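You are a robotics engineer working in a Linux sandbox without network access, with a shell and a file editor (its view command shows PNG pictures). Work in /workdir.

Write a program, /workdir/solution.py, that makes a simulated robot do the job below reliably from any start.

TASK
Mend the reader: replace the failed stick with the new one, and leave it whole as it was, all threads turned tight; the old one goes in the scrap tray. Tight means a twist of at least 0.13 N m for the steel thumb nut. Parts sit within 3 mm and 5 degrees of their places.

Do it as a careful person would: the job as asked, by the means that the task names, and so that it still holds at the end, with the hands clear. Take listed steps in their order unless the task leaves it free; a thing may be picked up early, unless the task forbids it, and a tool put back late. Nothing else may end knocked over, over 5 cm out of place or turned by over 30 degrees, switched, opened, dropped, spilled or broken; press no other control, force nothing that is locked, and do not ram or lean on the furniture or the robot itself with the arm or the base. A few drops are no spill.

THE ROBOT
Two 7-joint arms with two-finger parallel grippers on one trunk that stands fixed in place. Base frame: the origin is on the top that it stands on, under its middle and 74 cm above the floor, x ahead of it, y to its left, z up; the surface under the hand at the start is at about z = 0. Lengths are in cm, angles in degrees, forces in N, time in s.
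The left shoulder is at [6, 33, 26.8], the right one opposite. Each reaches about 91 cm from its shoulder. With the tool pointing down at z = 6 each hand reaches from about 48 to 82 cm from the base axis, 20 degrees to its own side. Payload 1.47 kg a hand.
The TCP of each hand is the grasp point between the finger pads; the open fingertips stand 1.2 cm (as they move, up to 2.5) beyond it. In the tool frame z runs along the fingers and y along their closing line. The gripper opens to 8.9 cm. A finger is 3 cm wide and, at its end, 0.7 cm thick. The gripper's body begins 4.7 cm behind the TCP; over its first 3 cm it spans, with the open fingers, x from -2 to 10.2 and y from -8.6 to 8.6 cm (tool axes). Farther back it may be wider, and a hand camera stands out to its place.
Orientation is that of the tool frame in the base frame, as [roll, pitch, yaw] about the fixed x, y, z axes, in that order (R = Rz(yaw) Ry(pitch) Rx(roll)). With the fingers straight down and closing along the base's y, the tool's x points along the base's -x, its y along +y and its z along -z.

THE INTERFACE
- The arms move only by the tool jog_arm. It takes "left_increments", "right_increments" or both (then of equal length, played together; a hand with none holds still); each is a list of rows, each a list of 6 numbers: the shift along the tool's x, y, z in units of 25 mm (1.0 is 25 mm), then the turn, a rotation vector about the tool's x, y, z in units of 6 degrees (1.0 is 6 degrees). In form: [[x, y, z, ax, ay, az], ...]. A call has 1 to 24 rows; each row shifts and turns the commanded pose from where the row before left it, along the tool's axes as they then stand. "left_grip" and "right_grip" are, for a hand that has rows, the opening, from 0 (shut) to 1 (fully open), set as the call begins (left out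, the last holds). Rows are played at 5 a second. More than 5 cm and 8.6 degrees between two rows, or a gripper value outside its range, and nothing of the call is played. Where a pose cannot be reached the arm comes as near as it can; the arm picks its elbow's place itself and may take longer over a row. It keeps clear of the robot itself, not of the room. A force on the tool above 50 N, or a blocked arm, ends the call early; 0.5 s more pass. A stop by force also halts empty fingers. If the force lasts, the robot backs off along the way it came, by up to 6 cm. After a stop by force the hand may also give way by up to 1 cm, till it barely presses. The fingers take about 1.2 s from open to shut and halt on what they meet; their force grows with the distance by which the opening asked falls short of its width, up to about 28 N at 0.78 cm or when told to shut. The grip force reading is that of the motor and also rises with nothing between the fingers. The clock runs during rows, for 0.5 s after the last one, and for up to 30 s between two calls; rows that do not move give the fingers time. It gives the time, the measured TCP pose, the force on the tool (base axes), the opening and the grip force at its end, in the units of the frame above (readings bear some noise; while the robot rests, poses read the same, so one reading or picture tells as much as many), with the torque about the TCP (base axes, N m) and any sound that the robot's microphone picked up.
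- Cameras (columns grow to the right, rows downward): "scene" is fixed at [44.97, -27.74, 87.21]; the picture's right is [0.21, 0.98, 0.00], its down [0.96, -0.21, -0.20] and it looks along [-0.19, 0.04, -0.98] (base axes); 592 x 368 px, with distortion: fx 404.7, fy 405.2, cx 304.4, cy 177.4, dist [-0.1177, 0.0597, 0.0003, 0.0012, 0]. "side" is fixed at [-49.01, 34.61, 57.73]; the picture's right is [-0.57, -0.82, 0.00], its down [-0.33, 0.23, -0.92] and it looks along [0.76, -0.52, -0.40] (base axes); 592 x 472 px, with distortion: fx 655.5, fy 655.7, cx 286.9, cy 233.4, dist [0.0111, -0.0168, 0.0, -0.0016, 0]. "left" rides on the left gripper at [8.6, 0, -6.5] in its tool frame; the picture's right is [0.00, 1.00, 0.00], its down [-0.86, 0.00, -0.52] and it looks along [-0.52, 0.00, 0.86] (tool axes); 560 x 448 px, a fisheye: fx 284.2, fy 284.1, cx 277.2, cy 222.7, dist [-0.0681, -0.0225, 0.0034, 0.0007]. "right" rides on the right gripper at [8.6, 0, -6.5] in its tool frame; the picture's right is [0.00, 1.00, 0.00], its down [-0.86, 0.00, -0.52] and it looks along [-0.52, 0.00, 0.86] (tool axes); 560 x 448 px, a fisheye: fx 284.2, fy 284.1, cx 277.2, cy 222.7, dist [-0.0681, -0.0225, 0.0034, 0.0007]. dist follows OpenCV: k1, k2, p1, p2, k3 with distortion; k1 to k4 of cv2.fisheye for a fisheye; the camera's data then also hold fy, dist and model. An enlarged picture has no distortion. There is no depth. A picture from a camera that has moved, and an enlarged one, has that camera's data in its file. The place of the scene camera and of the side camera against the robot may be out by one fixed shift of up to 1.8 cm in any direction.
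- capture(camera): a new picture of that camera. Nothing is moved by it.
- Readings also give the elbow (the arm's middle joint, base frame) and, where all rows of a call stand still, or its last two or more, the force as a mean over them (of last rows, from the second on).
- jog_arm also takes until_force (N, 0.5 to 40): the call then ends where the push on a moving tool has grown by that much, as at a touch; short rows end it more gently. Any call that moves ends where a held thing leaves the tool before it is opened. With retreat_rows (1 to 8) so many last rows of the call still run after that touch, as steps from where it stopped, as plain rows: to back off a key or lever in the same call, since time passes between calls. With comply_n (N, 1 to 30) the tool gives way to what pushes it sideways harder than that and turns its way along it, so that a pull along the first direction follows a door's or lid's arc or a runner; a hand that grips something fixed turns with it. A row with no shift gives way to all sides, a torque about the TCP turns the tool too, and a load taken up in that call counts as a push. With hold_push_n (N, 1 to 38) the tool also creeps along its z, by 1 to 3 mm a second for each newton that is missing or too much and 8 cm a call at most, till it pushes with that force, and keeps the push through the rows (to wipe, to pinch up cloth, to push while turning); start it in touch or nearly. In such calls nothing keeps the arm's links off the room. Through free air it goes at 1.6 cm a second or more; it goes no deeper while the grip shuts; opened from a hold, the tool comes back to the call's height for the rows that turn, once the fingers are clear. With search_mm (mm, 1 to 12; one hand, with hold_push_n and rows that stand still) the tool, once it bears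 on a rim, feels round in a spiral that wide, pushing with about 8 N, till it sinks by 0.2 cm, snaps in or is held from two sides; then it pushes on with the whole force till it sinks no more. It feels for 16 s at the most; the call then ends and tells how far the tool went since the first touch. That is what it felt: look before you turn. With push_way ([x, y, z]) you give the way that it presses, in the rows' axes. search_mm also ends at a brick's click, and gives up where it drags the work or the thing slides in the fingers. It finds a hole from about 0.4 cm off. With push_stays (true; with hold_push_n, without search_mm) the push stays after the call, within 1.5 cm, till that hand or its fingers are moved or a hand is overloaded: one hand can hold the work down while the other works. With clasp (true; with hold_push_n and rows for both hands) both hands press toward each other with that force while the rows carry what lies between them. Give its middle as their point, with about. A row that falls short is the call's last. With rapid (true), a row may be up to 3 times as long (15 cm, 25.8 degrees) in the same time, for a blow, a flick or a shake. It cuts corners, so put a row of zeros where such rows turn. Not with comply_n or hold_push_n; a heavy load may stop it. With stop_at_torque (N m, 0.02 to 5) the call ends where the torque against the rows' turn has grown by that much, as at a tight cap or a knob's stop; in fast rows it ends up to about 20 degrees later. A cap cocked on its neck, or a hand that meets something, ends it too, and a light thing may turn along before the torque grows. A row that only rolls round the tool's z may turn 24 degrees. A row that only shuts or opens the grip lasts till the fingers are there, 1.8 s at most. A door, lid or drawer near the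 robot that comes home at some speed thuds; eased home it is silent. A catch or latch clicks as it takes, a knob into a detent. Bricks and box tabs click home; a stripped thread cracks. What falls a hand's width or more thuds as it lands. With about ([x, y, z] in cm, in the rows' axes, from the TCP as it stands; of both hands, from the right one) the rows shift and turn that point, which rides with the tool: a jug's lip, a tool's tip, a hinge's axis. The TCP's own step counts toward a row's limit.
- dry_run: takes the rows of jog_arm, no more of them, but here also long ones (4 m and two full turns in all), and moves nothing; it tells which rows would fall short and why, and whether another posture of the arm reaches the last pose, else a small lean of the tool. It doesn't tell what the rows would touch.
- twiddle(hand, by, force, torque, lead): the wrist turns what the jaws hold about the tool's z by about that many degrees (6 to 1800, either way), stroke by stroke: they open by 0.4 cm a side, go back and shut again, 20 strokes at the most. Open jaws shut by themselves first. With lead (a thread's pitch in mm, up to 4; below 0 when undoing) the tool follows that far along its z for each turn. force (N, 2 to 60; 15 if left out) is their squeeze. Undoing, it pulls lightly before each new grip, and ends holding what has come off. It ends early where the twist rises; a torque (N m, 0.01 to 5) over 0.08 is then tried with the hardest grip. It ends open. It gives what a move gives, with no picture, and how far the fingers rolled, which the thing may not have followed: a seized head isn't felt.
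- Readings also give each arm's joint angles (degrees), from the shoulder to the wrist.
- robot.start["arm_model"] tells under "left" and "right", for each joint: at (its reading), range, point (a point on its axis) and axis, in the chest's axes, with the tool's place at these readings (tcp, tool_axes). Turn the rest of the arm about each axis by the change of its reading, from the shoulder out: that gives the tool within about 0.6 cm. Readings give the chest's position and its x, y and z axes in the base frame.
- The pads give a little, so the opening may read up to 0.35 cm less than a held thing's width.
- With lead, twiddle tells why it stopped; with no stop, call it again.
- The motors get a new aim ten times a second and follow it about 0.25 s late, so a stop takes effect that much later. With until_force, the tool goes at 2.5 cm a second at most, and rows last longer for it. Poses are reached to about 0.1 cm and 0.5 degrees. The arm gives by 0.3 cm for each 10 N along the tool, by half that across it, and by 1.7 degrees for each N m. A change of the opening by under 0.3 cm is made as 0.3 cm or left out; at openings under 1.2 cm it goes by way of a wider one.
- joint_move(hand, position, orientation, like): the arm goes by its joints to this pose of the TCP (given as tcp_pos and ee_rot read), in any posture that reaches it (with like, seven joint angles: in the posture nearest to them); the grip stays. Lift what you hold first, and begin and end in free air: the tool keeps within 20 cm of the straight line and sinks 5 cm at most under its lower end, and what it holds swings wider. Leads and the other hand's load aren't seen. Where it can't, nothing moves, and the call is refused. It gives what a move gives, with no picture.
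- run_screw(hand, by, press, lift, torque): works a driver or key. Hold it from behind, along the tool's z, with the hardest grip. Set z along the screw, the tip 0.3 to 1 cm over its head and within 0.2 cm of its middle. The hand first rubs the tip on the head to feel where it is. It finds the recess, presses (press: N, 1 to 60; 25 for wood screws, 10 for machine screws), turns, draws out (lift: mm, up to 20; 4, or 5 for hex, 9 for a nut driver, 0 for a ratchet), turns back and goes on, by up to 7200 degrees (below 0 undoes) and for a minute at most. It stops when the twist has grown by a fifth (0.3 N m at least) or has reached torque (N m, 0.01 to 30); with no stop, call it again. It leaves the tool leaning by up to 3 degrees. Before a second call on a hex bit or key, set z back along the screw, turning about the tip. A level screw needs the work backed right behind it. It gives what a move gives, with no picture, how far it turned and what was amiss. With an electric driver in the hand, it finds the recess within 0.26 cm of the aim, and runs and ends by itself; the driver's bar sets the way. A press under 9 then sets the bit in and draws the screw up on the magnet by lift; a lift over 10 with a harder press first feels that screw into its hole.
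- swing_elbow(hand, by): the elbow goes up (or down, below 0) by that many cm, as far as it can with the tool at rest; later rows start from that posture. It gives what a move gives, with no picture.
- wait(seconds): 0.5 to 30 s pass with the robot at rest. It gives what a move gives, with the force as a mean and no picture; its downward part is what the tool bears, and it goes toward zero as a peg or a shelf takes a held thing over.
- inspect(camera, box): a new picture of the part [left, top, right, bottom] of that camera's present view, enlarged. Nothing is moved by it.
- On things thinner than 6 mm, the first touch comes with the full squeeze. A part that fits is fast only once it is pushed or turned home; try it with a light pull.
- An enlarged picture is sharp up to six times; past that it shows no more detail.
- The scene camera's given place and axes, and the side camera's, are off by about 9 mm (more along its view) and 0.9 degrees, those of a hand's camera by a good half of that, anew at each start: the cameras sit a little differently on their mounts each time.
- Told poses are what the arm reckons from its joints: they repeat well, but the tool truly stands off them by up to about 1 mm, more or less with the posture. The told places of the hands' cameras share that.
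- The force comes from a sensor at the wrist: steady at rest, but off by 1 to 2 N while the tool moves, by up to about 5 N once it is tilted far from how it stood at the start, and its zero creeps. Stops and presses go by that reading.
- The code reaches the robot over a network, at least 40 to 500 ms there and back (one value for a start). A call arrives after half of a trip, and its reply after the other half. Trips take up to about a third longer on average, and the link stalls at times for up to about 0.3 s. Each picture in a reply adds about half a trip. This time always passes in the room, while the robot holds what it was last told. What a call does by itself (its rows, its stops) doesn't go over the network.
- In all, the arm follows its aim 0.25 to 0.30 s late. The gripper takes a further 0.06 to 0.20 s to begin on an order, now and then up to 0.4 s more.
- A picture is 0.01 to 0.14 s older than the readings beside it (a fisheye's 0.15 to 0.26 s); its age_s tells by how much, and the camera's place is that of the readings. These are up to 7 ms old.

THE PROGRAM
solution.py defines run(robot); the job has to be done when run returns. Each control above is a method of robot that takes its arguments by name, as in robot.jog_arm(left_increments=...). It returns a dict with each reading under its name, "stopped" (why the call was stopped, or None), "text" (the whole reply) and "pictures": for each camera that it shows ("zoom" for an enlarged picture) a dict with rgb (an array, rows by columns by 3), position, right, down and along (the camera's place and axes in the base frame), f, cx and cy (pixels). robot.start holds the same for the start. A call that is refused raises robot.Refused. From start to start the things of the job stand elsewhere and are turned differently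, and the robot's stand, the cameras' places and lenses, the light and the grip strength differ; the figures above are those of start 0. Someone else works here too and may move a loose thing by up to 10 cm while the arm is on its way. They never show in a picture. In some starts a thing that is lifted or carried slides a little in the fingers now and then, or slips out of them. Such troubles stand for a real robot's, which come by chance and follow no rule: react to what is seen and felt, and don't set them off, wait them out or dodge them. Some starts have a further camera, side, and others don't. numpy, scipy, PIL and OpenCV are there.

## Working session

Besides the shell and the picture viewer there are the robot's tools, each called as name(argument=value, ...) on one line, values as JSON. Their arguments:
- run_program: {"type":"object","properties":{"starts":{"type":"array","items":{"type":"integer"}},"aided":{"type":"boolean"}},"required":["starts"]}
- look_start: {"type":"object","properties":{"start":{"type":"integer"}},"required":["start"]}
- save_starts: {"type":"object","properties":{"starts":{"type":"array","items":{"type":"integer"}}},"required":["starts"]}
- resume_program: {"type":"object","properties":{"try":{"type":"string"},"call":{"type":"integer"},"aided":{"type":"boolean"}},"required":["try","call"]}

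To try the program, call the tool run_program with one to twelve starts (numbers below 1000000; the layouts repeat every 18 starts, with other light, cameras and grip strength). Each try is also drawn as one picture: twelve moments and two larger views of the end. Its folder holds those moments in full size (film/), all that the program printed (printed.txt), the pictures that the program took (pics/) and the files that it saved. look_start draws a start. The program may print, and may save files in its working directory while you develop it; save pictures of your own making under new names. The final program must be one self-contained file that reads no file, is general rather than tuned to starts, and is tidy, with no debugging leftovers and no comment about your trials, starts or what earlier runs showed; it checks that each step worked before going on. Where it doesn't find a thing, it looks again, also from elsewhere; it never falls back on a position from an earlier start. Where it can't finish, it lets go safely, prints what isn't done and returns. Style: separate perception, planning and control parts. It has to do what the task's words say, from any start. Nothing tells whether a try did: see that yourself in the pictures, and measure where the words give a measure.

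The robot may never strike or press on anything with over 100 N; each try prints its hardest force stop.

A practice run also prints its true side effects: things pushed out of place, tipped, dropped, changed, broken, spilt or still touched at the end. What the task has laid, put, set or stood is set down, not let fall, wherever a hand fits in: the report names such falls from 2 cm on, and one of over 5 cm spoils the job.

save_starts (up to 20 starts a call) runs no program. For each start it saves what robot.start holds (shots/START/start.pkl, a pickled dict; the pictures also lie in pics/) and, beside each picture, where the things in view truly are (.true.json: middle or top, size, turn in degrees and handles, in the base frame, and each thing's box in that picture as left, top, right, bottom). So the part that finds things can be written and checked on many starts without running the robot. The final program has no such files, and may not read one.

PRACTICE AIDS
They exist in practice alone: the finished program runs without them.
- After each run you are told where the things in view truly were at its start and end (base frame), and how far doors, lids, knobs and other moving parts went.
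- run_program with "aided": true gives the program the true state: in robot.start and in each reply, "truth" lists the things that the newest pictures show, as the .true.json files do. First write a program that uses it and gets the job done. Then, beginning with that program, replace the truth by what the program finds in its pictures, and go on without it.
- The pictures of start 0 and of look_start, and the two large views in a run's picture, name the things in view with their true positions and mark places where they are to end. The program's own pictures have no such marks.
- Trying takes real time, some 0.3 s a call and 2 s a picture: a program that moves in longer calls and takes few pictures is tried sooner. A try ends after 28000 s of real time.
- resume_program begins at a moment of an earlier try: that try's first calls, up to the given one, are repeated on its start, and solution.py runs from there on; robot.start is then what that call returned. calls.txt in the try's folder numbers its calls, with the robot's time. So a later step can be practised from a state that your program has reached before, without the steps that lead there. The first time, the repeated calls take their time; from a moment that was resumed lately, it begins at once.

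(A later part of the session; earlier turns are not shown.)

```bash
cd /workdir && cat src/46_handler.py
```

```text
class Handler(Scout):
    """Takes parts, carries them and sets them down."""

    HOVER, LOAD_HOVER = 4.5, 3.0    # how far over its work a hand stops to look, empty and with a load
    TRIES = ((0, 0), (0, 0.1), (0, -0.1), (0.12, 0), (-0.12, 0))

    def __init__(self, robot):
        super().__init__(robot)
        self.half_turns = collections.Counter()     # how often running each part was laid on its side

    def goals(self, places, grasp):
        """The tool poses that put a part, held like this, in each place, and their costs."""
        tools = np.array([self.world.at(place) for place in places]) @ grasp
        drops = [0.4 if place.parent in NUTS else 0.05 if place.parent else 1.15 for place in places]
        return tools, [place.cost for place in places] + table_costs(tools, drops)

    def ways_to_hold(self, name, places):
        """The grasps of a part where it is: (spin of the part, grasp, cost)."""
        world = self.world
        if name in self.fallen:
            options = fallen_grasps(name, world.pose(name), world.solids(without=[name]), self.planner.random)
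            return [(spin, grasp, cost + self.goals(places, grasp)[1].min()) for spin, grasp, cost in options]
        free_yaw = not SHAPES[name].repeat and world.root(name) != "reader"
        return [(turn(z=yaw), *grasp) for yaw in range(0, 360, 30 if free_yaw else 360) for grasp in grasps_of(name)]

    def reach_for(self, name, places=(), swing=0.0, place_swing=0.0):
        """Brings an open hand over a part and measures it; gives the arm and the grasp.

        places: where the part may have to go next.
        """
        world = self.world
        for _ in range(5):
            options = self.ways_to_hold(name, places)
            hand, index, fold = self.planner.choose_pick(
                [world.pose(name) @ spin @ grasp for spin, grasp, _ in options], swing=swing,
                goals=(lambda k: self.goals(places, options[k][1])) if places else None, goal_swing=place_swing,
                extra=np.array([cost for _, _, cost in options]))
            spin, grasp, _ = options[index]
            world.put(name, world.offset(name) @ spin, world.parent(name))
            arm, tool = self.use(hand), world.pose(name) @ grasp
            arm.grip(GRASPS[name].opening)
            focus = world.pose(name) if world.root(name) == "reader" else None
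            with self.planner.folded(fold):
                arrived = self.travel(arm, raised(tool, self.HOVER), tool, swing)
            if arrived and self.locate(arm, name, focus):
                return arm, grasp
        raise Unreachable(f"no hand gets over the {name}")

    def come_down(self, arm, tool, way=UP):
        """Brings the fingers round a part, from that side; tells whether they got there freely."""
        above = shift(*2.4 * unit(way - way @ tool[:3, 1] * tool[:3, 1])) @ tool
        if not arm.feel(above, 6, 0.5) and arm.is_at(above):
            arm.settle(above)
            arm.zero_force()
            if arm.is_at(tool, 0.12 if arm.feel(tool, 5, 0.4) else 0.25):
                return True
        arm.dead_ends.append(tool)
        return False

    def close_on(self, arm, grasp):
        """Shuts the fingers hard; tells whether they hold something of the grasp's width."""
        arm.grip(grasp.width - 1)
        return abs(arm.opening - grasp.width) < 0.25

    def attach(self, arm, name, tool):
        """Notes that the fingers shut on the part at this tool pose, which centred and squared it."""
        held = inverse(tool) @ self.world.pose(name)
        square = turn(y=np.degrees(np.arctan2(held[0, 2], held[2, 2]))) @ turn(z=0 if held[1, 1] > 0 else 180)
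        self.world.put(name, shift(held[0, 3], 0, held[2, 3]) @ square, arm.name)

    def release(self, arm, place):
        name, topples = arm.load, place.parent is None and lean_of(place.offset) < 45
        self.world.put(name, levelled(place.offset) if topples else place.offset, place.parent)
        self.fallen.pop(name, None)
        self.half_turns[name] = 0 if place.parent or topples else self.half_turns[name] + 1
        arm.grip(GRASPS[name].opening)
        arm.rise(self.HOVER)

    def lift(self, arm, name):
        """Lifts what the fingers have shut on; puts it back and tells so if the reader comes along."""
        tool, parent, offset = arm.pose, self.world.parent(name), self.world.offset(name)
        self.attach(arm, name, tool)
        arm.feel(raised(tool, 2.2), 9, 0.25)
        if arm.push[2] > -4:
            return True
        arm.feel(tool, 8, 0.3)
        self.world.put(name, offset, parent)
        return False

    def take(self, name, places, place_swing=0.0):
        """Picks a part up; gives the arm that has it."""
        catches = misses = 0
        for _ in range(4):
            arm, grasp = self.reach_for(name, places, place_swing=place_swing)
            is_down = self.come_down(arm, self.world.pose(name) @ grasp)
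            gripped = is_down and self.close_on(arm, GRASPS[name])
            if gripped and self.lift(arm, name):
                return arm
            arm.grip(GRASPS[name].opening)
            arm.rise(self.HOVER)
            catches, misses = catches + gripped, misses + (is_down and not gripped)
            if catches == 2:
                raise Failure(f"the {name} is caught")
            if misses == 2 and self.world.root(name) != "reader":
                raise Dropped(f"the fingers missed the {name}")
        raise Unreachable(f"the {name} could not be picked up")

    def beside(self, arm, tool):
        """A tool pose to one side of this one, from which the camera sees past a long load."""
        offsets = np.array(list(itertools.product((0, -5, 5), (-7, 7))))
        sides = [self.planner.cleared(arm.name, lifted(tool @ shift(*offset), tool[2, 3])) for offset in offsets]
        return sides[self.planner.choose_goal(arm.name, sides, np.abs(offsets[:, 0]) / 3)]

    def carry_to(self, arm, places, swing=0.0):
        """Carries the load over one of its places, measures both and gives that place."""
        world, name = self.world, arm.load
        for _ in range(5):
            tools, costs = self.goals(places, inverse(world.offset(name)))
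            index = self.planner.choose_goal(arm.name, tools, costs, swing)
            place, hover = places[index], raised(tools[index], self.LOAD_HOVER)
            hides_place = place.parent and SHAPES[name].radius > 6
            focus = world.at(place) if place.parent == "reader" and not hides_place else None
            arrived = self.travel(arm, self.beside(arm, hover) if hides_place else hover, tools[index], swing)
            if arrived and (place.parent is None or self.locate(arm, place.parent, focus)):
                self.check_load(arm)
                hover = raised(self.tool_for(arm, world.at(place)), self.LOAD_HOVER)
                if not hides_place or self.follow(arm, self.planner.route(arm.name, hover, hover)[0]):
                    return place
        raise Unreachable(f"the hand does not get over the place for the {name}")

    def check_load(self, arm):
        """Measures how the load sits in the fingers, in which it may have slid or swung."""
        wider = [(STILL, (0.4, 0.08, 0.3, 0, 5, 0), 1.03), (STILL, (1.2, 0, 0.8, 0, 18, 0), 1.13)]
        if SHAPES[arm.load].repeat:     # its many like edges can lead one wide search astray
            wider += [((x, 0, 0, 0, pitch, 0), (0.4, 0.08, 0.4, 0, 6, 0), 1.13)
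                      for x in (-0.5, 0.5) for pitch in (-14, 0, 14)]
        if not self.refit(arm, arm.load, (0.12, 0.06, 0.1, 0, 2, 0), *wider):
            self.shed(arm)

    def shed(self, arm):
        """Lowers a load, however it hangs in the fingers, until the bare table bears it, and lets it go."""
        name, places = arm.load, self.parking.places(arm.load)
        tools, costs = self.goals(places, inverse(self.world.offset(name)))
        index = self.planner.choose_goal(arm.name, tools, costs)
        arm.rise(0.6 * SHAPES[name].radius)
        if not self.travel(arm, lifted(tools[index], arm.pose[2, 3]), tools[index]):
            raise Unreachable(f"the hand does not get over a place for the {name}")
        arm.feel(raised(tools[index], -0.8), 6, 0.3)
        self.release(arm, places[index])
        raise Dropped(f"the {name} had to be put down as it hung in the fingers")

    def tool_for(self, arm, pose):
        return pose @ inverse(self.world.offset(arm.load))

    def height_over(self, arm, pose):
        return self.world.pose(arm.load)[2, 3] - pose[2, 3]

    def set_down(self, arm, pose):
        """Lowers the load to this pose, or until the fingers touch just short of it; tells whether it went."""
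        droop = -carry(self.tool_for(arm, pose), finger_points(arm.opening))[:, 2].min()
        pose = raised(pose, max(droop, 0))
        tool = self.tool_for(arm, pose)
        arm.settle(raised(tool, self.height_over(arm, pose)))
        touched = arm.feel(raised(tool, 0.5), 5, 0.4) or arm.feel(raised(tool, -0.8), 3.5, 0.1)
        return touched and self.height_over(arm, pose) < 0.35 + 0.05 * SHAPES[arm.load].radius

    def thread_on(self, arm, pose, depth):
        """Starts the load on studs or in a hole that it meets so far above this pose."""
        for x, y in self.TRIES:
            tool = self.tool_for(arm, pose @ shift(x, y))
            arm.move(raised(tool, self.height_over(arm, pose)), raised(tool, depth + 0.35), pace=1.5)
            arm.settle(raised(tool, depth + 0.35))
            arm.zero_force()
            for wiggled in (False, True):
                if wiggled:
                    arm.wiggle()
                arm.feel(raised(arm.aim, depth - 0.5 - self.height_over(arm, pose)), 4.5, 0.09)
                if self.height_over(arm, pose) < depth - 0.3:
                    return True
            arm.rise(0.5)
        return False

    def slide_on(self, arm, pose, depth):
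        """Starts the load like that and lowers it all the way; tells whether it is down."""
        if not self.thread_on(arm, pose, depth):
            return False
        arm.feel(raised(arm.aim, -self.height_over(arm, pose) - 0.1), 7, 0.12)
        return self.height_over(arm, pose) < 0.18

    def put_aside(self, arm, pose):
        """Lowers the load to one of its refuges; tells whether it went."""
        if arm.load != "plug" or lean_of(pose) > 45:
            return self.set_down(arm, pose)
        self.slide_on(arm, pose, PIN_LENGTH)
        return self.height_over(arm, pose) < PIN_LENGTH - 0.3

    def refuges(self, name):
        """Where a part can wait.  The plug can't stand on its pin, so it is stood in the bore of a nut."""
        if name == "plug":
            places = [Place(nut, flat(0, 0, NUT_HEIGHT, yaw)) for nut in NUTS for yaw in range(0, 360, 45)]
        else:
            places = self.parking.places(name)
        if name not in self.fallen or SHAPES[name].repeat:
            return places
        if name in NUTS:    # let go aslant, it topples on its face; one held upside down is put down as it is
            leans = (-40, -20, 20, 40) + (180,) * (self.world.parent(name) in HANDS)
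            places += [Place(None, place.offset @ aslant(name, lean), place.cost + min(abs(lean), 80) / 20)
                       for place in places[:25] for lean in leans]
        return places + self.halfway_places(name)

    def halfway_places(self, name):
        """Where a round part that one grasp can't right is laid on its side, so that the next one can."""
        spots = [place.offset for place in self.parking.places(name, 40)]
        costs = self.planner.ease_of([spot @ shift(-2, 0, 2.6) @ pointing_down(0, -60) for spot in spots])
        costs = (costs - costs.min()) / 2 + 4 * min(self.half_turns[name], 2)
        return [Place(None, spots[k] @ aslant(name, -lean) @ turn(z=spin), costs[k] + lean / 18)
                for k in np.argsort(costs)[:12] for lean in (90, 112) for spin in (0, 180)]

    def drag(self, name):
        """Draws a loose part that no hand can take out into the open, with shut fingers on its top."""
        self.map_round(name)
        world, planner, pose = self.world, self.planner, self.world.pose(name)
        top = [*carry(pose, (0, 0, SHAPES[name].face / 2))[:2], carry(pose, SHAPES[name].corners())[:, 2].max()]
        options = top_presses(top, (15, 30), world.solids(without=[name]))
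        if not options:
            raise Failure(f"the fingers can't get at the {name} at all")
        tools, _, extra = map(np.array, zip(*options))
        shifts, costs = self.parking.drags(name)
        costs += np.min([planner.ease_of(shifts @ shift(*top[:2], 3) @ pointing_down(yaw_of(pose) + azimuth))
                         for azimuth in (0, 180)], 0)
        hand, index = planner.choose_visit(tools, goals=lambda k: (shifts @ tools[k], costs), extra=extra)
        arm = self.use(hand)
        arm.grip(2.5)
        if self.travel(arm, raised(tools[index], self.HOVER), tools[index]) and self.locate(arm, name):
            tool = shift(*place_of(world.pose(name)) - place_of(pose)) @ tools[index]
            way = shifts[planner.choose_goal(hand, shifts @ tool, costs)]
            arm.grip(0)
            if not arm.feel(raised(tool, 0.8), 6, 0.5) and arm.feel(raised(tool, -0.5), 3, 0.1):
                arm.glide([way @ arm.aim], 0.4, hold_push_n=5, push_way=(-UP @ tool[:3, :3]).tolist())
                world.move(name, way @ world.pose(name))
            arm.rise(self.HOVER)
            arm.grip(GRASPS[name].opening)
            self.find_fallen(name)

    def move_part(self, name, places, lower, swing=0.0):
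        """One try to put a part, which a hand may have already, in one of its places."""
        arm = self.arms.get(self.world.parent(name)) or self.take(name, places, swing)
        place = self.carry_to(arm, places, swing)
        if lower(arm, self.world.at(place)):
            self.release(arm, place)
            return self.confirm(arm, name)
        arm.rise(2.5)
        if place.parent is None:
            self.floor.block(carry(place.offset, SHAPES[name].corners()))
        return False

    def transfer(self, name, places=None, lower=None, swing=0.0):
        """Puts a part in one of its places, or aside if none is given.

        A part that fell, that no hand brings there in one go or that won't go in twice is first put aside,
        and one that can't even be put aside is first shed or dragged.
        lower: brings an arm's load down to a pose and tells whether it went.
        """
        detour, stuck, misses = False, False, 0
        for _ in range(12):
            aside = places is None or detour or name in self.fallen
            try:
                if stuck:
                    stuck = detour = False
                    if self.world.parent(name) in HANDS:
                        self.shed(self.arms[self.world.parent(name)])
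                    self.drag(name)
                elif aside:
                    detour = not self.move_part(name, self.refuges(name), self.put_aside)
                    if places is None and not detour:
                        return
                elif self.move_part(name, places, lower, swing):
                    return
                else:
                    misses += 1
                    detour = misses % 2 == 0
            except Dropped as drop:
                print(f"Trouble: {drop}; looking for it.")
                self.find_fallen(name)
            except Unreachable as trouble:
                print(f"Trouble: {trouble}; trying another way.")
                detour, stuck = True, aside and self.world.parent(name) in (None, *HANDS)
        raise Failure(f"the {name} does not go into its place")

    def confirm(self, arm, name):
        """Looks whether a part that was let go stands in its place; if not, it counts as fallen."""
        world = self.world
        place = Place(world.parent(name), world.offset(name))
        if place.parent in ("reader", "tray"):
            self.locate(arm, name, world.pose(name) if place.parent == "reader" else None)
        limits = (0.35, 4) if place.parent == "reader" else (1.0, 8)
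        spans = (0.5, 0.3, 0.2, 0, 2, 0) if "stick" in name else (0.5, 0.5, 0, 0, 0, 3 * bool(SHAPES[name].repeat))
        upright = lean_of(world.pose(name)) < 45
        if not (upright and self.refit(arm, name, spans) and near(name, world.at(place), world.pose(name), *limits)):
            self.find_fallen(name)
            if not (upright and near(name, world.at(place), world.pose(name), *limits)):
                return False
            self.fallen.pop(name, None)
            world.put(name, inverse(world.at(Place(place.parent, UPRIGHT))) @ world.pose(name), place.parent)
        if place.parent and SHAPES[name].repeat < 360:      # it is centred by its bore or pin
            world.put(name, place.offset, place.parent)
        return True
```

```bash
cd /workdir && cat src/50_job.py
```

```text
# ======================================================================================
# The job
# ======================================================================================

class Job(Handler):
    SWING = 23.5        # how far the jaws may roll to each side beside the hood
    TIGHT, JUST_TIGHT = 0.22, 0.17      # N m, the second for jaws that slip; the task asks for 0.13 at least
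    PLUG_HOLDS, STICK_HOLDS = (36, 38, 40), (25, 32, 36)    # how hard the reader is held down, from try to try

    def __init__(self, robot):
        super().__init__(robot)
        self.seats = dict(SEATS)

    def steps(self):
        first, second = NUTS
        return [("find the reader, the new stick and the tray", self.survey),
                ("take the first nut off", lambda: self.remove_nut(first)),
                ("take the second nut off", lambda: self.remove_nut(second)),
                ("take the hood off", lambda: self.transfer("hood")),
                ("take the heat sink off", lambda: self.transfer("heat sink")),
                ("look into the reader", self.look_inside),
                ("pull the plug", self.pull_plug),
                ("put the plug aside", lambda: self.transfer("plug")),
                ("draw the old stick from its socket", self.unseat_stick),
                ("put the old stick in the tray", self.scrap_stick),
                ("lay the new stick in", self.lay_stick),
                ("push the new stick home", self.seat_stick),
                ("push the plug in", self.fit_plug),
                ("put the heat sink on", lambda: self.fit_cover("heat sink")),
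                ("put the hood on", lambda: self.fit_cover("hood")),
                ("put the first nut on", lambda: self.fit_nut(first)),
                ("tighten the first nut", lambda: self.tighten(first)),
                ("put the second nut on", lambda: self.fit_nut(second)),
                ("tighten the second nut", lambda: self.tighten(second)),
                ("check the work", self.check)]

    def seat(self, name):
        return self.world.pose("reader") @ self.seats[name]

    # ---- finding things

    def survey(self):
        world = self.world
        for name in SEATS:
            if name != "new stick":
                world.put(name, SEATS[name], "reader")
        self.discover("reader")
        self.map_table()
        for hand in HANDS[::-1]:
            self.calibrate(self.use(hand))
        self.align_overhead()
        self.discover("tray")
        self.discover("new stick")
        self.map_table()

    def look_over(self, name):
        """Looks at a thing from straight above; gives the arm that did."""
        for _ in range(4):
            pose = self.world.pose(name)
            arm = self.hover_over(place_of(pose), 12, yaw_of(pose) + np.arange(0, 360, 45))
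            if self.locate(arm, name):
                return arm
        raise Failure(f"the {name} does not stay where it is seen")

    def look_inside(self):
        """Only the open reader shows at which end its socket is."""
        before = self.world.pose("reader")
        self.look_over("reader")
        if apart(before, self.world.pose("reader"))[1] > 90:
            for name in ("heat sink", "hood", *NUTS):
                self.seats[name] = turn(z=180) @ self.seats[name]

    # ---- nuts

    def grab_nut(self, nut, way):
        """Puts open jaws round a nut, rolled back for a stroke; gives the arm and that pose."""
        for _ in range(3):
            arm, grasp = self.reach_for(nut, swing=self.SWING)
            start = self.seat(nut) @ grasp @ turn(z=-way * self.SWING)
            if self.come_down(arm, start):
                return arm, start
            arm.rise(self.HOVER)
        raise Failure(f"the fingers can't get round the {nut}")

    def stroke(self, arm, way, firm, **options):
        """Shuts the jaws and rolls them through one stroke, a firm one slowly; way 1 tightens and -1 undoes."""
        rows, squeeze = (12, 1.0) if firm else (2, 0.4)
        roll = [0, 0, 0, 0, 0, way * 2 * self.SWING / rows]
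        stopped = arm.jog([STILL] + [roll] * rows, NUT_GRASP.width - squeeze, **options)
        if abs(arm.opening - NUT_GRASP.width) > 0.3:
            raise Failure("the nut is not between the fingers")
        return stopped

    def swing_back(self, arm, start):
        roll = np.clip(between(arm.aim, start)[5] / 2, -24, 24)
        arm.jog([STILL] + [[0, 0, 0, 0, 0, roll]] * 2, NUT_GRASP.width + 0.6)

    def loosen(self, arm, start):
        """Undoes a nut in firm strokes until one meets no more twist; tells whether that came about."""
        for _ in range(5):
            self.stroke(arm, -1, firm=True)
            self.swing_back(arm, start)
            stopped = self.stroke(arm, -1, firm=True, stop_at_torque=self.JUST_TIGHT)
            self.swing_back(arm, start)
            if not stopped:
                return True
        return False

    def unscrew(self, nut):
        arm, start = self.grab_nut(nut, -1)
        if not self.loosen(arm, start):
            raise Failure(f"the {nut} is too tight for the fingers")
        for count in range(3, 80):
            self.stroke(arm, -1, firm=False)
            if count >= 42 and count % 3 == 0 and self.light_pull(arm) < 1.6:
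                arm.grip(NUT_GRASP.opening)
                arm.rise(self.HOVER)
                self.world.put(nut, raised(self.seats[nut], THREAD_LENGTH), "reader")
                return
            self.swing_back(arm, start)
        raise Failure(f"the {nut} does not come off its thread")

    def remove_nut(self, nut):
        if self.world.parent(nut) == "reader":
            self.unscrew(nut)
        self.transfer(nut)

    @staticmethod
    def light_pull(arm):
        """Pulls lightly at what the jaws hold and lets it down again; gives the force that it withstood."""
        rest, lift = arm.force, arm.step_along(UP, 0.13)
        arm.jog([lift, lift, STILL, STILL])
        pull = rest[2] - arm.force[2]
        arm.jog([-lift, -lift])
        return pull

    def fit_nut(self, nut):
        self.transfer(nut, [Place("reader", raised(self.seats[nut], THREAD_LENGTH))], self.start_nut, self.SWING)

    def start_nut(self, arm, pose):
        """Lowers a nut onto its thread.  One that is upside down, which doesn't show, sinks past the thread's start."""
        if not self.thread_on(arm, pose, STUD_TOP - pose[2, 3]):
            return False
        arm.feel(raised(arm.aim, -self.height_over(arm, pose) - THREAD_LENGTH), 5, 0.1)
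        if self.height_over(arm, pose) < -0.27:
            self.turn_over(arm.load)
            self.fallen[arm.load] = []
            return False
        return self.height_over(arm, pose) < 0.18

    def run_down(self, arm, start):
        """Turns a nut until two strokes in a row have ended at the full twist; tells whether they did."""
        stops = 0
        for count in range(70):
            twist = self.TIGHT if count < 56 else self.JUST_TIGHT
            stopped = self.stroke(arm, 1, firm=stops > 0 or not 0 < count < 40, stop_at_torque=twist)
            stops = stops + 1 if stopped and "torque" in stopped else 0
            if stops == 2:      # a stop swings the hand back a little, so a short roll forward comes last
                arm.jog([[0, 0, 0, 0, 0, min(6, 2 * self.SWING - between(start, arm.aim)[5])], STILL])
                return True
            self.swing_back(arm, start)
        return False

    def tighten(self, nut):
        for _ in range(2):
            arm, start = self.grab_nut(nut, 1)
            tight = self.run_down(arm, start)
            arm.grip(NUT_GRASP.opening)
            arm.rise(self.HOVER)
            self.world.put(nut, self.seats[nut], "reader")
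            self.locate(arm, nut, self.seat(nut))
            seen = self.refit(arm, nut, (0.5, 0.5, 0, 0, 0, 0))
            if tight and seen and near(nut, self.seat(nut), self.world.pose(nut), 0.25, 4):
                return
        raise Failure(f"the {nut} does not come tight on the hood")

    # ---- covers

    def fit_cover(self, name):
        place = Place("reader", self.seats[name])
        self.transfer(name, [place], functools.partial(self.slide_on, depth=STUD_TOP - place.offset[2, 3]))

    # ---- work with two hands

    def take_places(self, holds, works):
        """Brings one hand near a hold on the reader and the other near its work on it.

        Gives the holding arm, its tool pose, the working arm and its pose in the reader's frame.
        """
        world = self.world
        for _ in range(4):
            hand, *chosen = self.planner.choose_pair(*[[(world.pose("reader") @ pose, *rest) for pose, *rest in options]
                                                       for options in (holds, works)])
            holder, worker = self.use(hand), self.arms[other_hand(hand)]
            hold, work = holds[chosen[0]], works[chosen[1]]
            if self.stand_by(holder, *hold[:2]):
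                tool = world.pose("reader") @ hold[0]
                if self.stand_by(worker, *work[:2]):
                    return holder, tool, worker, work[0]
            self.stand_back(holder, worker)
        raise Failure("the hands do not get to their places at the reader")

    def stand_by(self, arm, pose, opening):
        tool = self.world.pose("reader") @ pose
        arm.grip(opening)
        return self.travel(arm, tool @ shift(z=-5.5), tool) and self.locate(arm, "reader")

    def stand_back(self, holder, worker):
        """Draws the free hands back along their fingers, and sends the holding one away."""
        for arm in (worker, holder):
            if not arm.at_rest and not arm.load:
                arm.move(arm.pose @ shift(z=-8), pace=1.5)
        self.rest(holder)

    def join_in(self, worker, work, grasp):
        """Grips with the second hand once the first has its hold; tells whether that went well."""
        if not self.locate(worker, "reader", self.world.pose("reader") @ work):
            return False
        tool = self.world.pose("reader") @ work
        return self.come_down(worker, tool, -tool[:3, 2]) and self.close_on(worker, grasp)

    @staticmethod
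    def press_down(arm, tool, force, until_click=False):
        """Leans shut fingers on the reader until they bear this force."""
        if arm.feel(raised(tool, 0.7), 6, 0.5):
            return False
        arm.zero_force()
        arm.feel(raised(tool, -0.4), 4, 0.15)
        return arm.is_at(tool, 0.4) and arm.bear(force, until_click)

    def draw_plug(self, arm, limit):
        """Pulls at the gripped plug until it is free, for a click may also be the stick's, and lifts it out."""
        tool = arm.pose
        for _ in range(3):
            if not arm.urge(UP, limit, 1.2):
                break
            if arm.push[2] > -3.5:
                arm.feel(raised(tool, 1.6), 8, 0.2)
                break
        is_out = arm.push[2] > -3.5 and abs(arm.opening - GRASPS["plug"].width) < 0.25
        arm.ease()
        if is_out:
            self.attach(arm, "plug", tool)

    def pull_plug(self):
        grasp = GRASPS["plug"]
        for force in self.PLUG_HOLDS:
            if self.world.parent("plug") != "reader":
                return
            holder, hold, worker, work = self.take_places(stick_presses(), plug_grasps())
            to_socket = self.world.pose("reader")[:3, 0]    # a press away from it would unseat the stick
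            if self.press_down(holder, hold, force * UP - 3 * to_socket) and self.join_in(worker, work, grasp):
                self.draw_plug(worker, 0.6 * force + 5)
            holder.ease()
            is_lost = worker.opening < grasp.width - 0.25
            if not worker.load:
                worker.grip(grasp.opening)
            self.stand_back(holder, worker)
            if is_lost:
                self.confirm(worker, "plug")
        if self.world.parent("plug") == "reader":
            raise Failure("the plug does not come out")

    def fit_plug(self):
        """Stands the plug in its hole and presses it home; without a click it has to withstand a light pull."""
        places = [Place("reader", raised(SEATS["plug"], PLUG_PROUD) @ turn(z=yaw), abs(yaw) / 40)
                  for yaw in (0, -12, 12)]
        for _ in range(3):
            self.transfer("plug", places, functools.partial(self.slide_on, depth=PIN_LENGTH - PLUG_PROUD))
            if self.press_plug() or self.plug_holds():
                return self.world.put("plug", SEATS["plug"], "reader")
        raise Failure("the plug does not go home")

    def press_plug(self):
        """Presses on the plug with shut fingers; tells whether it clicked."""
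        poses, _, costs = map(np.array, zip(*plug_presses()))
        for _ in range(4):
            hand, index = self.planner.choose_visit(self.world.pose("reader") @ poses, extra=costs)
            arm = self.use(hand)
            if self.stand_by(arm, poses[index], 0.0):
                self.press_down(arm, self.world.pose("reader") @ poses[index], 39 * UP, until_click=True)
                clicked = bool(arm.heard)
                arm.ease()
                arm.rise(self.HOVER)
                return clicked
        return False

    def plug_holds(self):
        arm, grasp = self.reach_for("plug")
        holds = (self.come_down(arm, self.world.pose("plug") @ grasp) and self.close_on(arm, GRASPS["plug"])
                 and self.light_pull(arm) > 2.5)
        arm.grip(GRASPS["plug"].opening)
        arm.rise(self.HOVER)
        return holds

    def slide_stick(self, name, way, travel, force):
        """Pushes (way 1) or pulls (-1) the stick in the bay while the other hand holds the reader down."""
        works = [(self.world.offset(name) @ shift(-0.1) @ pose, STICK_GRASP.opening, cost)
                 for pose, cost in grasps_of(name)]
        holder, hold, worker, work = self.take_places(plate_presses(), works)
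        if self.press_down(holder, hold, force * UP) and self.join_in(worker, work, STICK_GRASP):
            tool, along = worker.pose, way * self.world.pose("reader")[:3, 0]
            if way > 0:
                worker.bear(4 * UP)
            if worker.urge(along, force + 3, travel) and way < 0:
                worker.ease()
                worker.feel(shift(*travel * along) @ tool, 4, 0.1)
            worker.ease()
        worker.grip(STICK_GRASP.opening)
        holder.ease()
        self.stand_back(holder, worker)
        self.measure_stick(worker, name)

    def measure_stick(self, arm, name):
        """Looks how far the stick lies behind its seat, if need be also from other sides."""
        self.world.put(name, self.seats[name] @ shift(-STICK_TRAVEL / 2), "reader")
        for height in (None, 12, 17):
            if height:
                arm = self.hover_over(place_of(self.seat(name)), height, yaw_of(arm.pose) + np.arange(60, 301, 40))
            self.locate(arm, "reader")
            if self.refit(arm, name, (0.7, 0.15, 0, 0, 0, 1.5)):
                self.locate(arm, "reader")
                return
        raise Failure(f"the {name} is not in the bay")

    def stick_gap(self, name):
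        return self.seats[name][0, 3] - self.world.offset(name)[0, 3]

    def unseat_stick(self):
        self.measure_stick(self.look_over("reader"), "old stick")
        for force in self.STICK_HOLDS:
            self.slide_stick("old stick", -1, max(STICK_TRAVEL - self.stick_gap("old stick"), 0.1), force)
            if self.stick_gap("old stick") > STICK_TRAVEL - 0.14:
                return
        raise Failure("the old stick does not leave its socket")

    def seat_stick(self):
        for force in self.STICK_HOLDS:
            self.slide_stick("new stick", 1, self.stick_gap("new stick") + 0.6, force)
            if self.stick_gap("new stick") < 0.12:
                self.world.put("new stick", self.seats["new stick"], "reader")
                return
        raise Failure("the new stick does not go home")

    # ---- sticks

    def scrap_stick(self):
        places = [Place("tray", flat(x, 0, TRAY_FLOOR, yaw) @ shift(0.28), abs(x) / 2)
                  for x in (0, -1.2, 1.2) for yaw in (0, 180)]
        self.transfer("old stick", places, self.set_down)

    def lay_stick(self):
        place = Place("reader", SEATS["new stick"] @ shift(-STICK_TRAVEL - 0.04))
        self.transfer("new stick", [place], functools.partial(self.slide_on, depth=0.45))

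    # ---- the end

    def check(self):
        """A last look at the whole reader; then the hands go away."""
        self.look_over("reader")
        self.clear_view()

    def back_off(self):
        """Takes the strain off the hands and draws them back from their work."""
        for arm in self.arms.values():
            with contextlib.suppress(Failure):
                if not arm.at_rest:
                    arm.ease()
                    if not arm.load and arm.asked_opening < arm.opening - 0.2:
                        arm.grip(arm.opening + 1.1)
        for arm in self.arms.values():
            with contextlib.suppress(Failure):
                if arm.pose[2, 3] < 12:
                    arm.feel(raised(arm.pose, 3) if arm.load else arm.pose @ shift(z=-8), 8, 0.5)

    def attempt(self, step):
        """Does a step, and begins it anew if it fails; the third failure is final."""
        for arm in self.arms.values():
            arm.dead_ends.clear()
        for _ in range(2):
            try:
                return step()
            except Failure as trouble:
                print(f"Trouble: {trouble}; beginning the step again.")
                self.back_off()
        return step()

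    def let_go(self):
        """Sets down what is still held, if need be where the hand is, and takes the hands away."""
        self.back_off()
        for arm in self.arms.values():
            with contextlib.suppress(Failure):
                if arm.load:
                    self.transfer(arm.load)
            with contextlib.suppress(Failure):
                if arm.load:
                    arm.feel(raised(arm.pose, -arm.pose[2, 3]), 4, 0.4)
                    self.release(arm, Place(None, self.world.pose(arm.load)))
        with contextlib.suppress(Failure):
            self.clear_view()


def run(robot):
    job = Job(robot)
    steps = job.steps()
    for index, (label, step) in enumerate(steps):
        try:
            job.attempt(step)
        except Exception as trouble:    # whatever it is, the hands must let go safely
            print(f"Could not {label}: {trouble}.")
            job.let_go()
            print("Not done: " + "; ".join(label for label, _ in steps[index:]) + ".")
            return
    print("The reader is mended.")
```

```bash
cd /workdir && cat src/25_search.py src/43_scout.py
```

```text
def ramp(values, low, high):
    return np.clip((values - low) / (high - low), 0, 1)


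def likeness(colours, name):
    """How well an array of RGB values, rows by columns by 3, has the named colour."""
    hue, saturation, value = cv2.split(cv2.cvtColor(colours.astype(np.float32) / 255, cv2.COLOR_RGB2HSV))
    if name == "dark":
        return ramp(value, 0.5, 0.35) * ramp(saturation * value, 0.2, 0.12)
    if name == "grey":
        return ramp(saturation, 0.35, 0.2) * ramp(value, 0.1, 0.2)
    middle, spread, least = {"blue": (220, 18, 0.42), "red": (358, 14, 0.3), "copper": (24, 12, 0.26),
                             "green": (140, 28, 0.22), "yellow": (48, 12, 0.3)}[name]
    return ramp(np.abs(wrap(hue - middle)), spread + 8, spread) * ramp(saturation, least - 0.08, least + 0.08)


def colour_match(view, shape, pose, others=()):
    """How well the shape's spots that are in view have their colours, from 0 to 1."""
    solids = [solid.moved(pose) for solid in shape.solids] + list(others)
    scores = {}
    for colour, spots in shape.spots.items():
        points = carry(pose, spots + [0, 0, 0.02])
        points = points[view.sees(points, solids)]
        if len(points):
            scores[colour] = likeness(view.colours(view.project(points)[None]), colour)[0]
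    limits = [0.35 + np.mean(scores.get(colour, 0)) for colour in shape.telltales]
    return min([np.concatenate(list(scores.values())).mean() if scores else 0.4] + limits)


class Grid:
    """A lattice of places on a level plane; rows run along y and columns along x."""

    def __init__(self, low, high, step):
        self.low, self.step = np.array(low[:2], float), step
        self.xs, self.ys = (np.arange(low[k], high[k], step) for k in (0, 1))
        self.shape = len(self.ys), len(self.xs)

    def points(self, z=0.0):
        x, y = np.meshgrid(self.xs, self.ys)
        return np.dstack([x, y, np.full(x.shape, z)])

    def cells(self, points):
        return (points[..., :2] - self.low) / self.step

    def read(self, values, points):
        cells = np.rint(self.cells(points)).astype(int)
        return values[np.clip(cells[..., 1], 0, self.shape[0] - 1), np.clip(cells[..., 0], 0, self.shape[1] - 1)]

    def fill(self, values, points, value):
        """Sets the cells under the points' convex hull."""
        hull = cv2.convexHull(np.rint(16 * self.cells(points)).astype(np.int32))
        cv2.fillConvexPoly(values, hull, float(value), shift=4)

    def disc(self, radius):
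        size = 2 * int(round(radius / self.step)) + 1
        return cv2.getStructuringElement(cv2.MORPH_ELLIPSE, (size, size))

    def grown(self, values, radius):
        return cv2.dilate(values.astype(np.float32), self.disc(radius))

    def closed(self, mask, radius):
        return cv2.morphologyEx(mask.astype(np.uint8), cv2.MORPH_CLOSE, self.disc(radius),
                                borderType=cv2.BORDER_REPLICATE) > 0

    def picture(self, view, z):
        """The view's colours on the plane at this height, and where the view shows that plane."""
        points = self.points(z)
        seen = view.sees(points.reshape(-1, 3)).reshape(self.shape)
        return view.colours(view.project(points)), seen


Sighting = collections.namedtuple("Sighting", "rating pose")


def best_first(sightings):
    return sorted(sightings, key=lambda sighting: -sighting.rating)


def best_of(sightings):
    return best_first(sightings)[0]


def imprint(view, shape, pose, face):
    """A shape as the view casts it on the plane at height face: its edges (place, angle) and spots (colour, place)."""
    def cast(points):
        return (view.eye + (points - view.eye) * (face - view.eye[2]) / (points[:, 2:] - view.eye[2]))[:, :2]

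    def shown(points):
        hidden = [solid.hides(points, carry(inverse(pose), view.eye)) for solid in shape.solids]
        return (np.abs(carry(pose, points)[:, 2] - face) < 0.7) & ~np.any(hidden, 0)

    points, tangents, _ = shape.edges_for(carry(inverse(pose), view.eye))
    chosen = np.flatnonzero(shown(points))
    chosen = chosen[np.linspace(0, len(chosen) - 1, min(len(chosen), 70)).astype(int)]
    places = cast(carry(pose, points[chosen]))
    along = cast(carry(pose, points[chosen] + 0.01 * tangents[chosen])) - places
    spots = [(colour, place) for colour, spots in shape.spots.items()
             for place in cast(carry(pose, spots[shown(spots + [0, 0, 0.02])]))]
    return list(zip(places, np.arctan2(along[:, 0], -along[:, 1]))), spots


def search(view, shape, middle, reach, rest=UPRIGHT):
    """The three likeliest sightings of a shape within reach, which rests like this but for its place and yaw."""
    step = 0.1 if shape.radius < 2 else 0.2 if shape.radius < 6 else 0.3
    margin, middle = int((shape.radius + 2) / step), np.array(middle[:2])
    grid = Grid(middle - reach - margin * step, middle + reach + margin * step, step)
    face = carry(rest, [(0, 0, 0), (0, 0, shape.face)])[:, 2].max()
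    colours, seen = grid.picture(view, face)
    dx, dy = (cv2.Sobel(colours, cv2.CV_32F, *order, scale=1 / 8) for order in ((1, 0), (0, 1)))
    energy = (dx * dx + dy * dy).mean(2) + 1e-6
    gain = seen / energy * np.sqrt(energy) / (np.sqrt(energy) + 4)
    doubled = [cv2.GaussianBlur((gain * part.mean(2)).astype(np.float32), (0, 0), 0.8)
               for part in (dx * dx - dy * dy, 2 * dx * dy)]
    tints = {name: (likeness(colours, name) * seen).astype(np.float32) for name in shape.spots}
    rows, columns = grid.shape[0] - 2 * margin, grid.shape[1] - 2 * margin

    def window(values, place):
        column, row = np.clip(np.rint((place - middle) / step).astype(int), -margin, margin) + margin
        return values[row:row + rows, column:column + columns]

    best, best_yaw = np.full((rows, columns), -9.0), np.zeros((rows, columns))
    repeat = max(shape.repeat, 1) if abs(rest[2, 2]) > 0.5 else 360
    for yaw in np.arange(0, repeat, 4 if shape.radius > 6 else 8 if shape.radius > 2 else 15):
        edges, spots = imprint(view, shape, flat(*middle, 0, yaw) @ rest, face)
        score = np.zeros((rows, columns), np.float32)
        for place, angle in edges:
            score += window(doubled[0], place) * np.float32(np.cos(2 * angle) / len(edges))
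            score += window(doubled[1], place) * np.float32(np.sin(2 * angle) / len(edges))
        for name, place in spots:
            score += window(tints[name], place) * np.float32(0.6 / len(spots))
        best_yaw[score > best] = yaw
        best = np.maximum(best, score)
    sightings = []
    for _ in range(3):
        row, column = np.unravel_index(best.argmax(), best.shape)
        pose = flat(grid.xs[column + margin], grid.ys[row + margin], 0, best_yaw[row, column])
        sightings.append(Sighting(best[row, column], pose @ rest))
        cv2.circle(best, (int(column), int(row)), int(2 / step), -9.0, -1)
    return sightings


def search_fallen(view, name, middle, reach, height_at, count):
    """The likeliest poses of a part that lies anyhow, on the table or on other things; so many for each rest."""
    shape, poses = FALLEN_SHAPES[name], []
    for rest in RESTS[name]:
        sightings = [sighting for level in (0, 1.2, 2.2, 3.2, 5)
                     for sighting in search(view, shape, middle, reach, raised(rest, level))
                     if level < height_at(place_of(sighting.pose)) + 0.7 and sighting.rating > 0.3]
        poses += distinct(view, shape, [sighting.pose for sighting in best_first(sightings)])[:count]
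    return poses


def distinct(view, shape, poses):
    """Of the poses that the view shows on one spot, the first."""
    rays = [unit(carry(pose, (0, 0, shape.face / 2)) - view.eye) for pose in poses]
    kept = []
    for index, ray in enumerate(rays):
        if all(np.linalg.norm(ray - rays[other]) > 0.045 for other in kept):
            kept.append(index)
    return [poses[index] for index in kept]


def rated(view, shape, guess, spans, slack, others):
    """Fits a shape near a guess; gives its rating, from 0 to 1, and its pose."""
    fit = fit_shape([view], shape, guess, spans, slack, others)
    colour = colour_match(view, shape, fit.pose, others)
    return Sighting(fit.found * ramp(colour, 0.1, 0.7) * min(1, fit.seen / 0.08), fit.pose)


def best_fit(view, shape, guess, spans, slack, others):
    """The same, tried also where the shape's echoes may have led the fit astray."""
    slack, fine = np.maximum(spans, slack), np.minimum(spans, (0.22, 0.1, 0.15, 1.5, 1.5, 1))
    first = rated(view, shape, guess, spans, slack, others)
    echoes = [x for x in shape.echoes if abs(x) < 1 or abs(x + between(guess, first.pose)[0]) < spans[0]]
    return best_of([first] + [rated(view, shape, first.pose @ shift(x), fine, slack, others) for x in echoes])


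def end_for_end(shape, pose):
    return pose @ shift(shape.points[:, 0].min() + shape.points[:, 0].max()) @ turn(z=180)


def identify(view, shape, guess, others=(), slack=(0, 0, 0, 0, 0, 0)):
    """Fits a shape at a rough pose, and the other way round if that is clearly better."""
    spans = (0.8, 0.8, 0, 0, 0, 5 if shape.repeat else 0)
    sighting = best_fit(view, shape, guess, spans, slack, others)
    if shape.repeat == 360:
        reverse = best_fit(view, shape, end_for_end(shape, guess), spans, slack, others)
        if reverse.rating > 1.1 * sighting.rating:
            return reverse
    return sighting


def resting(shape, pose, others):
    """How likely a shape can rest at this pose, from 0 to 1: not in the table, in another thing or in the air."""
    corners = carry(pose, shape.corners())
    points, core = np.vstack([carry(pose, shape.points), corners]), 0.6 * corners + 0.4 * corners.mean(0)
    gap, core_gap = (np.min([each[:, 2]] + [solid.distance(each) for solid in others]) for each in (points, core))
    return ramp(points[:, 2].min(), -1.0, -0.4) * ramp(core_gap, -0.45, -0.25) * (1 - 0.2 * ramp(gap, 0.5, 1.5))


def fit_freely(views, shape, guess, random):
    """Fits a shape in all six steps, by drawing poses about the best so far."""
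    pose, ray = guess, np.r_[unit(place_of(guess) - views[0].eye) @ guess[:3, :3], 0, 0, 0]
    spread = np.diag(np.square([0.25 + 0.06 * shape.radius, 0.3, 0.3, 10, 10, 6])) + np.outer(ray, ray)
    for _ in range(10):
        steps = random.multivariate_normal(np.zeros(6), spread, 4000)
        reach = 2 * np.hypot(steps[:, :3].std(0).max(), np.radians(steps[:, 3:].std(0).max()) * shape.radius)
        scores = edge_scores(outlines_near(views, shape, pose, reach), pose, steps, 0.25)
        elite = steps[np.argsort(-scores)[:60]]
        pose, spread = nudge(pose, elite.mean(0)), 1.3 * np.cov(elite.T)
    return fit_shape(views, shape, pose, np.zeros(6), (0.2, 0.2, 0.2, 3, 3, 3)).pose


def fit_fallen(views, shape, guess, others, random):
    """The best of several fits of a part that lies anyhow, each rated by the worst view."""
    def sighting(start):
        pose, slack = fit_freely(views, shape, start, random), (0.05, 0.05, 0.05, 0.5, 0.5, 0.5)
        rating = min(rated(view, shape, pose, np.zeros(6), slack, others).rating for view in views)
        return Sighting(rating * resting(shape, pose, others), pose)

    best = best_of([sighting(guess) for _ in range(3)])
    if shape.repeat == 360:
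        best = best_of([best] + [sighting(end_for_end(shape, best.pose) @ shift(x)) for x in (0, 0.3, -0.3)])
    return best


def near(name, first, second, distance, angle):
    """Whether two poses of a part are alike, but for turns that don't show."""
    change = inverse(first) @ second
    repeat = SHAPES[name].repeat
    spin = abs(wrap(yaw_of(change) * 360 / repeat)) * repeat / 360 if repeat else 0
    return np.linalg.norm(place_of(change)) < distance and max(lean_of(change), spin) < angle


def around(pose, x, y, top):
    """The corners of a box that stands about a pose."""
    return carry(pose, list(itertools.product((-x, x), (-y, y), (0, top))))


def frame_of(shape, pose, margin):
    """Points that frame a shape with a margin."""
    corners = carry(pose, shape.corners())
    return np.vstack([corners + [x, y, 0] for x, y in polygon(0, 0, margin, 8)])


class Scout(Mover):
    """Looks for things, moving the cameras where it must."""

    FAINT, SURE, CLEAR = 0.33, 0.52, 0.74   # the ratings from which a thing is glimpsed, seen, and seen beyond doubt
    READER_SLACK = (0, 0, 0.15, 0.3, 0.3, 0)

    def __init__(self, robot):
        super().__init__(robot)
        self.overhead = Camera(robot, "scene", doubt=3.0)
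        self.overhead_pose = self.overhead.first.pose
        self.parking = Parking(self.arms, self.world, self.floor)
        self.fallen = {}    # the parts that lie anyhow, each with the views that showed it

    def view(self, arm, points=None):
        """A view from a hand, or from the overhead camera if there is no arm."""
        if arm is None:
            spheres = np.vstack([MAST[:-1]] + [each.chain.body(each.joints) for each in self.arms.values()])
            return self.overhead.view(self.overhead_pose, [Ball(ball[:3], ball[3] + 1.5) for ball in spheres], points)
        other = self.arms[other_hand(arm.name)]
        screens = [solid.grown(0.15) for solid in hand_solids(arm.pose, arm.opening)[:8]]
        if not other.at_rest:
            screens += [solid.grown(0.3) for solid in hand_solids(other.pose, other.opening)]
        return arm.camera.view(arm.pose @ arm.mount, screens, points, arm.pose)

    def all_but(self, name):
        """The other things, made a little larger so that none, and so no twin, can be taken for this one."""
        return [solid.grown(0.15) for solid in self.world.solids(without=[name, *self.world.riders(name)])]

    def rate(self, arm, name, guess, focus=None):
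        """Looks closely for a thing at about this pose."""
        shape, doubt = self.world.shape(name), (arm.camera if arm else self.overhead).doubt
        view = self.view(arm, frame_of(shape, guess, 1.3) if focus is None else around(focus, 6.5, 4.2, 1))
        slack = self.READER_SLACK if name == "reader" and arm else STILL
        ray = place_of(guess) - view.eye
        step = min(0.03 * np.linalg.norm(ray), 1.8)
        count = round(0.7 * doubt / step)
        if doubt:
            slack = (0, 0, 0.8 * step, 1, 1, 0)
        return best_of(identify(view, shape, shift(*k * step * unit(ray)) @ guess, self.all_but(name), slack)
                       for k in range(-count, count + 1))

    def sightings(self, arm, name, middle, reach):
        """Searches a whole picture for a thing and rates the likeliest places."""
        shape = self.world.shape(name)
        for _, guess in search(self.view(arm), shape, middle, reach):
            if self.world.knows(name):      # of the ways round that look alike, it is the nearest
                change = wrap(yaw_of(self.world.pose(name)) - yaw_of(guess))
                guess = guess @ turn(z=180 * (abs(change) > 90) if shape.repeat else change)
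            yield self.rate(arm, name, guess)

    def note(self, name, sightings):
        """Takes the first clear sighting, or else the best one if that is good enough; gives its rating or 0."""
        best = Sighting(0.0, None)
        for sighting in sightings:
            best = best_of([best, sighting])
            if best.rating > self.CLEAR:
                break
        if best.rating < self.SURE:
            return 0.0
        self.world.put(name, best.pose)
        return best.rating

    def spot(self, arm, name, middle, reach):
        return self.note(name, self.sightings(arm, name, middle, reach))

    def tour(self, places, height):
        """Brings an empty hand over each of the places that one can reach; yields its arm and the place."""
        for place in places:
            with contextlib.suppress(Unreachable):
                yield self.hover_over(place, height), place

    def find(self, arm, name):
        """Looks for a thing that is not where it was: nearby, from higher up, then all over the table."""
        last = self.world.pose(name)
        for height in (14, 22, 30):
            if arm.pose[2, 3] < height:
                arm.glide([lifted(arm.pose, height)])
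            if self.spot(arm, name, place_of(last), 14):
                return
        if name in GRASPS and not arm.load:
            raise Dropped(f"the {name} is not where it was")
        self.discover(name)

    def discover(self, name):
        """Searches the table about the reader: from above, then with the hands where that left doubt."""
        self.clear_view()
        middle = place_of(self.world.pose("reader")) if self.world.knows("reader") else np.array([28.0, -14.0, 0.0])
        rating = self.spot(None, name, middle, 40)
        if rating < self.CLEAR:
            places = ([place_of(self.world.pose(name))] if rating else []) + self.floor.least_known(middle)
            if not any(self.spot(arm, name, place, 18) for arm, place in self.tour(places, 27)):
                raise Failure(f"the {name} is nowhere to be seen")
        self.world.put(name, levelled(self.world.pose(name)))

    def locate(self, arm, name, focus=None):
        """Notes where a thing, with all that rides on it, is now; true if about where it was thought."""
        name = self.world.root(name)
        before = self.world.pose(name)
        if name in self.fallen:     # two views agree on it already, and glare may pale it in this one
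            if not self.follow_fallen(arm, name, [before], self.fallen[name][:2], 0.55 * self.SURE):
                raise Dropped(f"the {name} is not where it fell")
        else:
            rating, pose = self.rate(arm, name, levelled(before), focus)
            if rating > self.FAINT and near(name, before, pose, 0.6, 3):    # where it is likely, a glimpse will do
                rating = max(1.25 * rating, self.SURE)
            elsewhere = self.sightings(arm, name, place_of(before), 12)
            if not self.note(name, itertools.chain([Sighting(rating, pose)], elsewhere)):
                self.find(arm, name)
                return False
        return near(name, before, self.world.pose(name), 1.3, 8)

    def refit(self, arm, name, spans, *wider):
        """Looks how a part sits in its place or in the fingers; tells whether it was seen there.

        spans: how far to search.
        wider: further searches, each as its middle, its spans and the margin by which its fit has to be better.
        """
        guess, others = self.world.pose(name), self.world.solids(without=[name])
        shape = FALLEN_SHAPES[name] if name in self.fallen else SHAPES[name]
        view = self.view(arm, frame_of(shape, guess, 0.7))
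        slack, best = (0.03, 0.03, 0.03, 0.3, 0.3, 0.3 * bool(shape.repeat)), Sighting(0.0, None)
        for middle, each, margin in ((STILL, spans, 1), *wider):
            if best.rating * margin < 1:
                rating, pose = best_fit(view, shape, nudge(guess, middle), each, slack, others)
                best = best_of([best, Sighting(rating / margin * (rating > self.SURE), pose)])
        if best.rating:
            self.world.move(name, best.pose)
        return bool(best.rating)

    def candidates(self, arm, name, middle):
        """The three likeliest spots where a part may lie anyhow, each as its sightings and the close view."""
        shape, whole, spots = FALLEN_SHAPES[name], self.view(arm), []
        tops = self.floor.grid.grown(self.floor.terrain(self.world, without=[name]), shape.radius + 1)
        height_at = functools.partial(self.floor.grid.read, tops)
        for rough in distinct(whole, shape, search_fallen(whole, name, middle, 11, height_at, 4)):
            view = self.view(arm, frame_of(shape, rough, 2.2))
            sightings = best_first(fit_fallen([view], shape, guess, self.all_but(name), self.planner.random)
                                   for guess in [rough] + search_fallen(view, name, place_of(rough), 2.5, height_at, 1))
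            if sightings[0].rating > self.SURE:
                spots.append((sightings, view))
        return sorted(spots, key=lambda spot: -spot[0][0].rating)[:3]

    def follow_fallen(self, arm, name, guesses, views, enough):
        """Adds a view to the earlier ones of a fallen part; notes the part if they all agree, and tells so."""
        shape = FALLEN_SHAPES[name]
        views = [*views, self.view(arm, frame_of(shape, guesses[0], 2.2))]
        rating, pose = best_of(fit_fallen(views, shape, guess, self.all_but(name), self.planner.random)
                               for guess in guesses)
        if rating > enough:
            self.world.put(name, pose)
            self.fallen[name] = views
        return rating > enough

    def second_look(self, name, sightings, view):
        """Looks at such a spot from other sides; tells whether the part is there."""
        guesses = [sighting.pose for sighting in sightings]
        for side, enough in ((1, self.CLEAR), (-1, (self.CLEAR + self.SURE) / 2), (1.6, self.SURE)):
            with contextlib.suppress(Unreachable):
                arm = self.hover_over(place_of(guesses[0]), 12, yaw_of(view.tool) + side * np.array([70, 100, 130]))
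                if self.follow_fallen(arm, name, guesses, [view], enough):
                    return True
        return False

    def find_fallen(self, name):
        """Looks for a part that lies anyhow, from all sides and then farther off, until two views agree on it."""
        world, last = self.world, self.world.pose(name)
        for arm in self.arms.values():
            if arm.pose[2, 3] < 13:
                arm.glide([lifted(arm.pose, 13)], 1.5)
        offsets = np.vstack([[0, 0], polygon(0, 0, 6, 3), polygon(0, 0, 16, 6), polygon(0, 0, 30, 10)])
        if not any(self.second_look(name, *spot) for arm, place in self.tour(last[:2, 3] + offsets, 16)
                   for spot in self.candidates(arm, name, place)):
            raise Failure(f"the {name} is nowhere to be seen")
        if name in NUTS and world.pose(name)[:3, 2] @ last[:3, 2] < -0.5:      # its two faces look alike
            self.turn_over(name)
        if self.parking.lies_free(name):
            world.put(name, levelled(world.pose(name)))
            del self.fallen[name]

    def turn_over(self, nut):
        """Notes that a nut is the other way up than was thought."""
        self.world.move(nut, self.world.pose(nut) @ aslant(nut, 180))

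    def map_table(self):
        self.clear_view()
        self.floor.forget()
        self.floor.update(self.view(None), self.world)

    def map_round(self, name):
        """Looks with a hand at the table round a part, where the robot hides it from the overhead camera."""
        place, reader = place_of(self.world.pose(name)), place_of(self.world.pose("reader"))
        for share in (0.3, 0, 0.6):
            if self.floor.unseen_round(place, 8).any():
                for arm, _ in self.tour([place + share * (reader - place)], 24):
                    self.floor.update(self.view(arm), self.world, self.floor.unseen_round(place, 16))

    def align_overhead(self):
        """Corrects the overhead camera's place by the reader, which the hands have measured."""
        self.clear_view()
        measured = self.world.pose("reader")
        if self.spot(None, "reader", place_of(measured), 6):
            seen = flat(*place_of(self.world.pose("reader")), yaw_of(self.world.pose("reader")))
            if near("reader", measured, seen, 6, 3):
                self.overhead_pose, self.overhead.doubt = measured @ inverse(seen) @ self.overhead_pose, 0.0
        self.world.put("reader", measured)

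    def calibrate(self, arm):
        """Finds how the hand's camera sits on the hand, from five views of the reader."""
        for _ in range(4):
            stations = self.planner.calibration_poses(arm.name, self.world.pose("reader"))
            self.travel(arm, raised(stations[0], 6), stations[0])
            if not self.spot(arm, "reader", place_of(self.world.pose("reader")), 7):
                self.find(arm, "reader")
                continue
            shape, pose = self.world.shape("reader"), self.world.pose("reader")
            views, poses = [], []
            for station in self.planner.calibration_poses(arm.name, pose):
                if not self.travel(arm, self.planner.cleared(arm.name, station)):
                    continue
                view = self.view(arm, frame_of(shape, pose, 1.5))
                fit = fit_shape([view], shape, pose, (1.6, 1.6, 1.2, 0, 0, 2.5), (0, 0, 0, 1, 1, 0))
                if fit.found > self.SURE:
                    views.append(view)
                    poses.append(fit.pose)
                    pose = flat(*place_of(fit.pose), yaw_of(fit.pose))
            if len(views) >= 4:
                mount, pose, miss = fit_mount(views, shape, poses, arm.mount)
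                if miss < 0.9:
                    arm.mount, arm.camera.doubt = mount, 0.0
                    self.world.put("reader", pose)
                    return
        raise Failure(f"the {arm.name} camera could not be calibrated")
```

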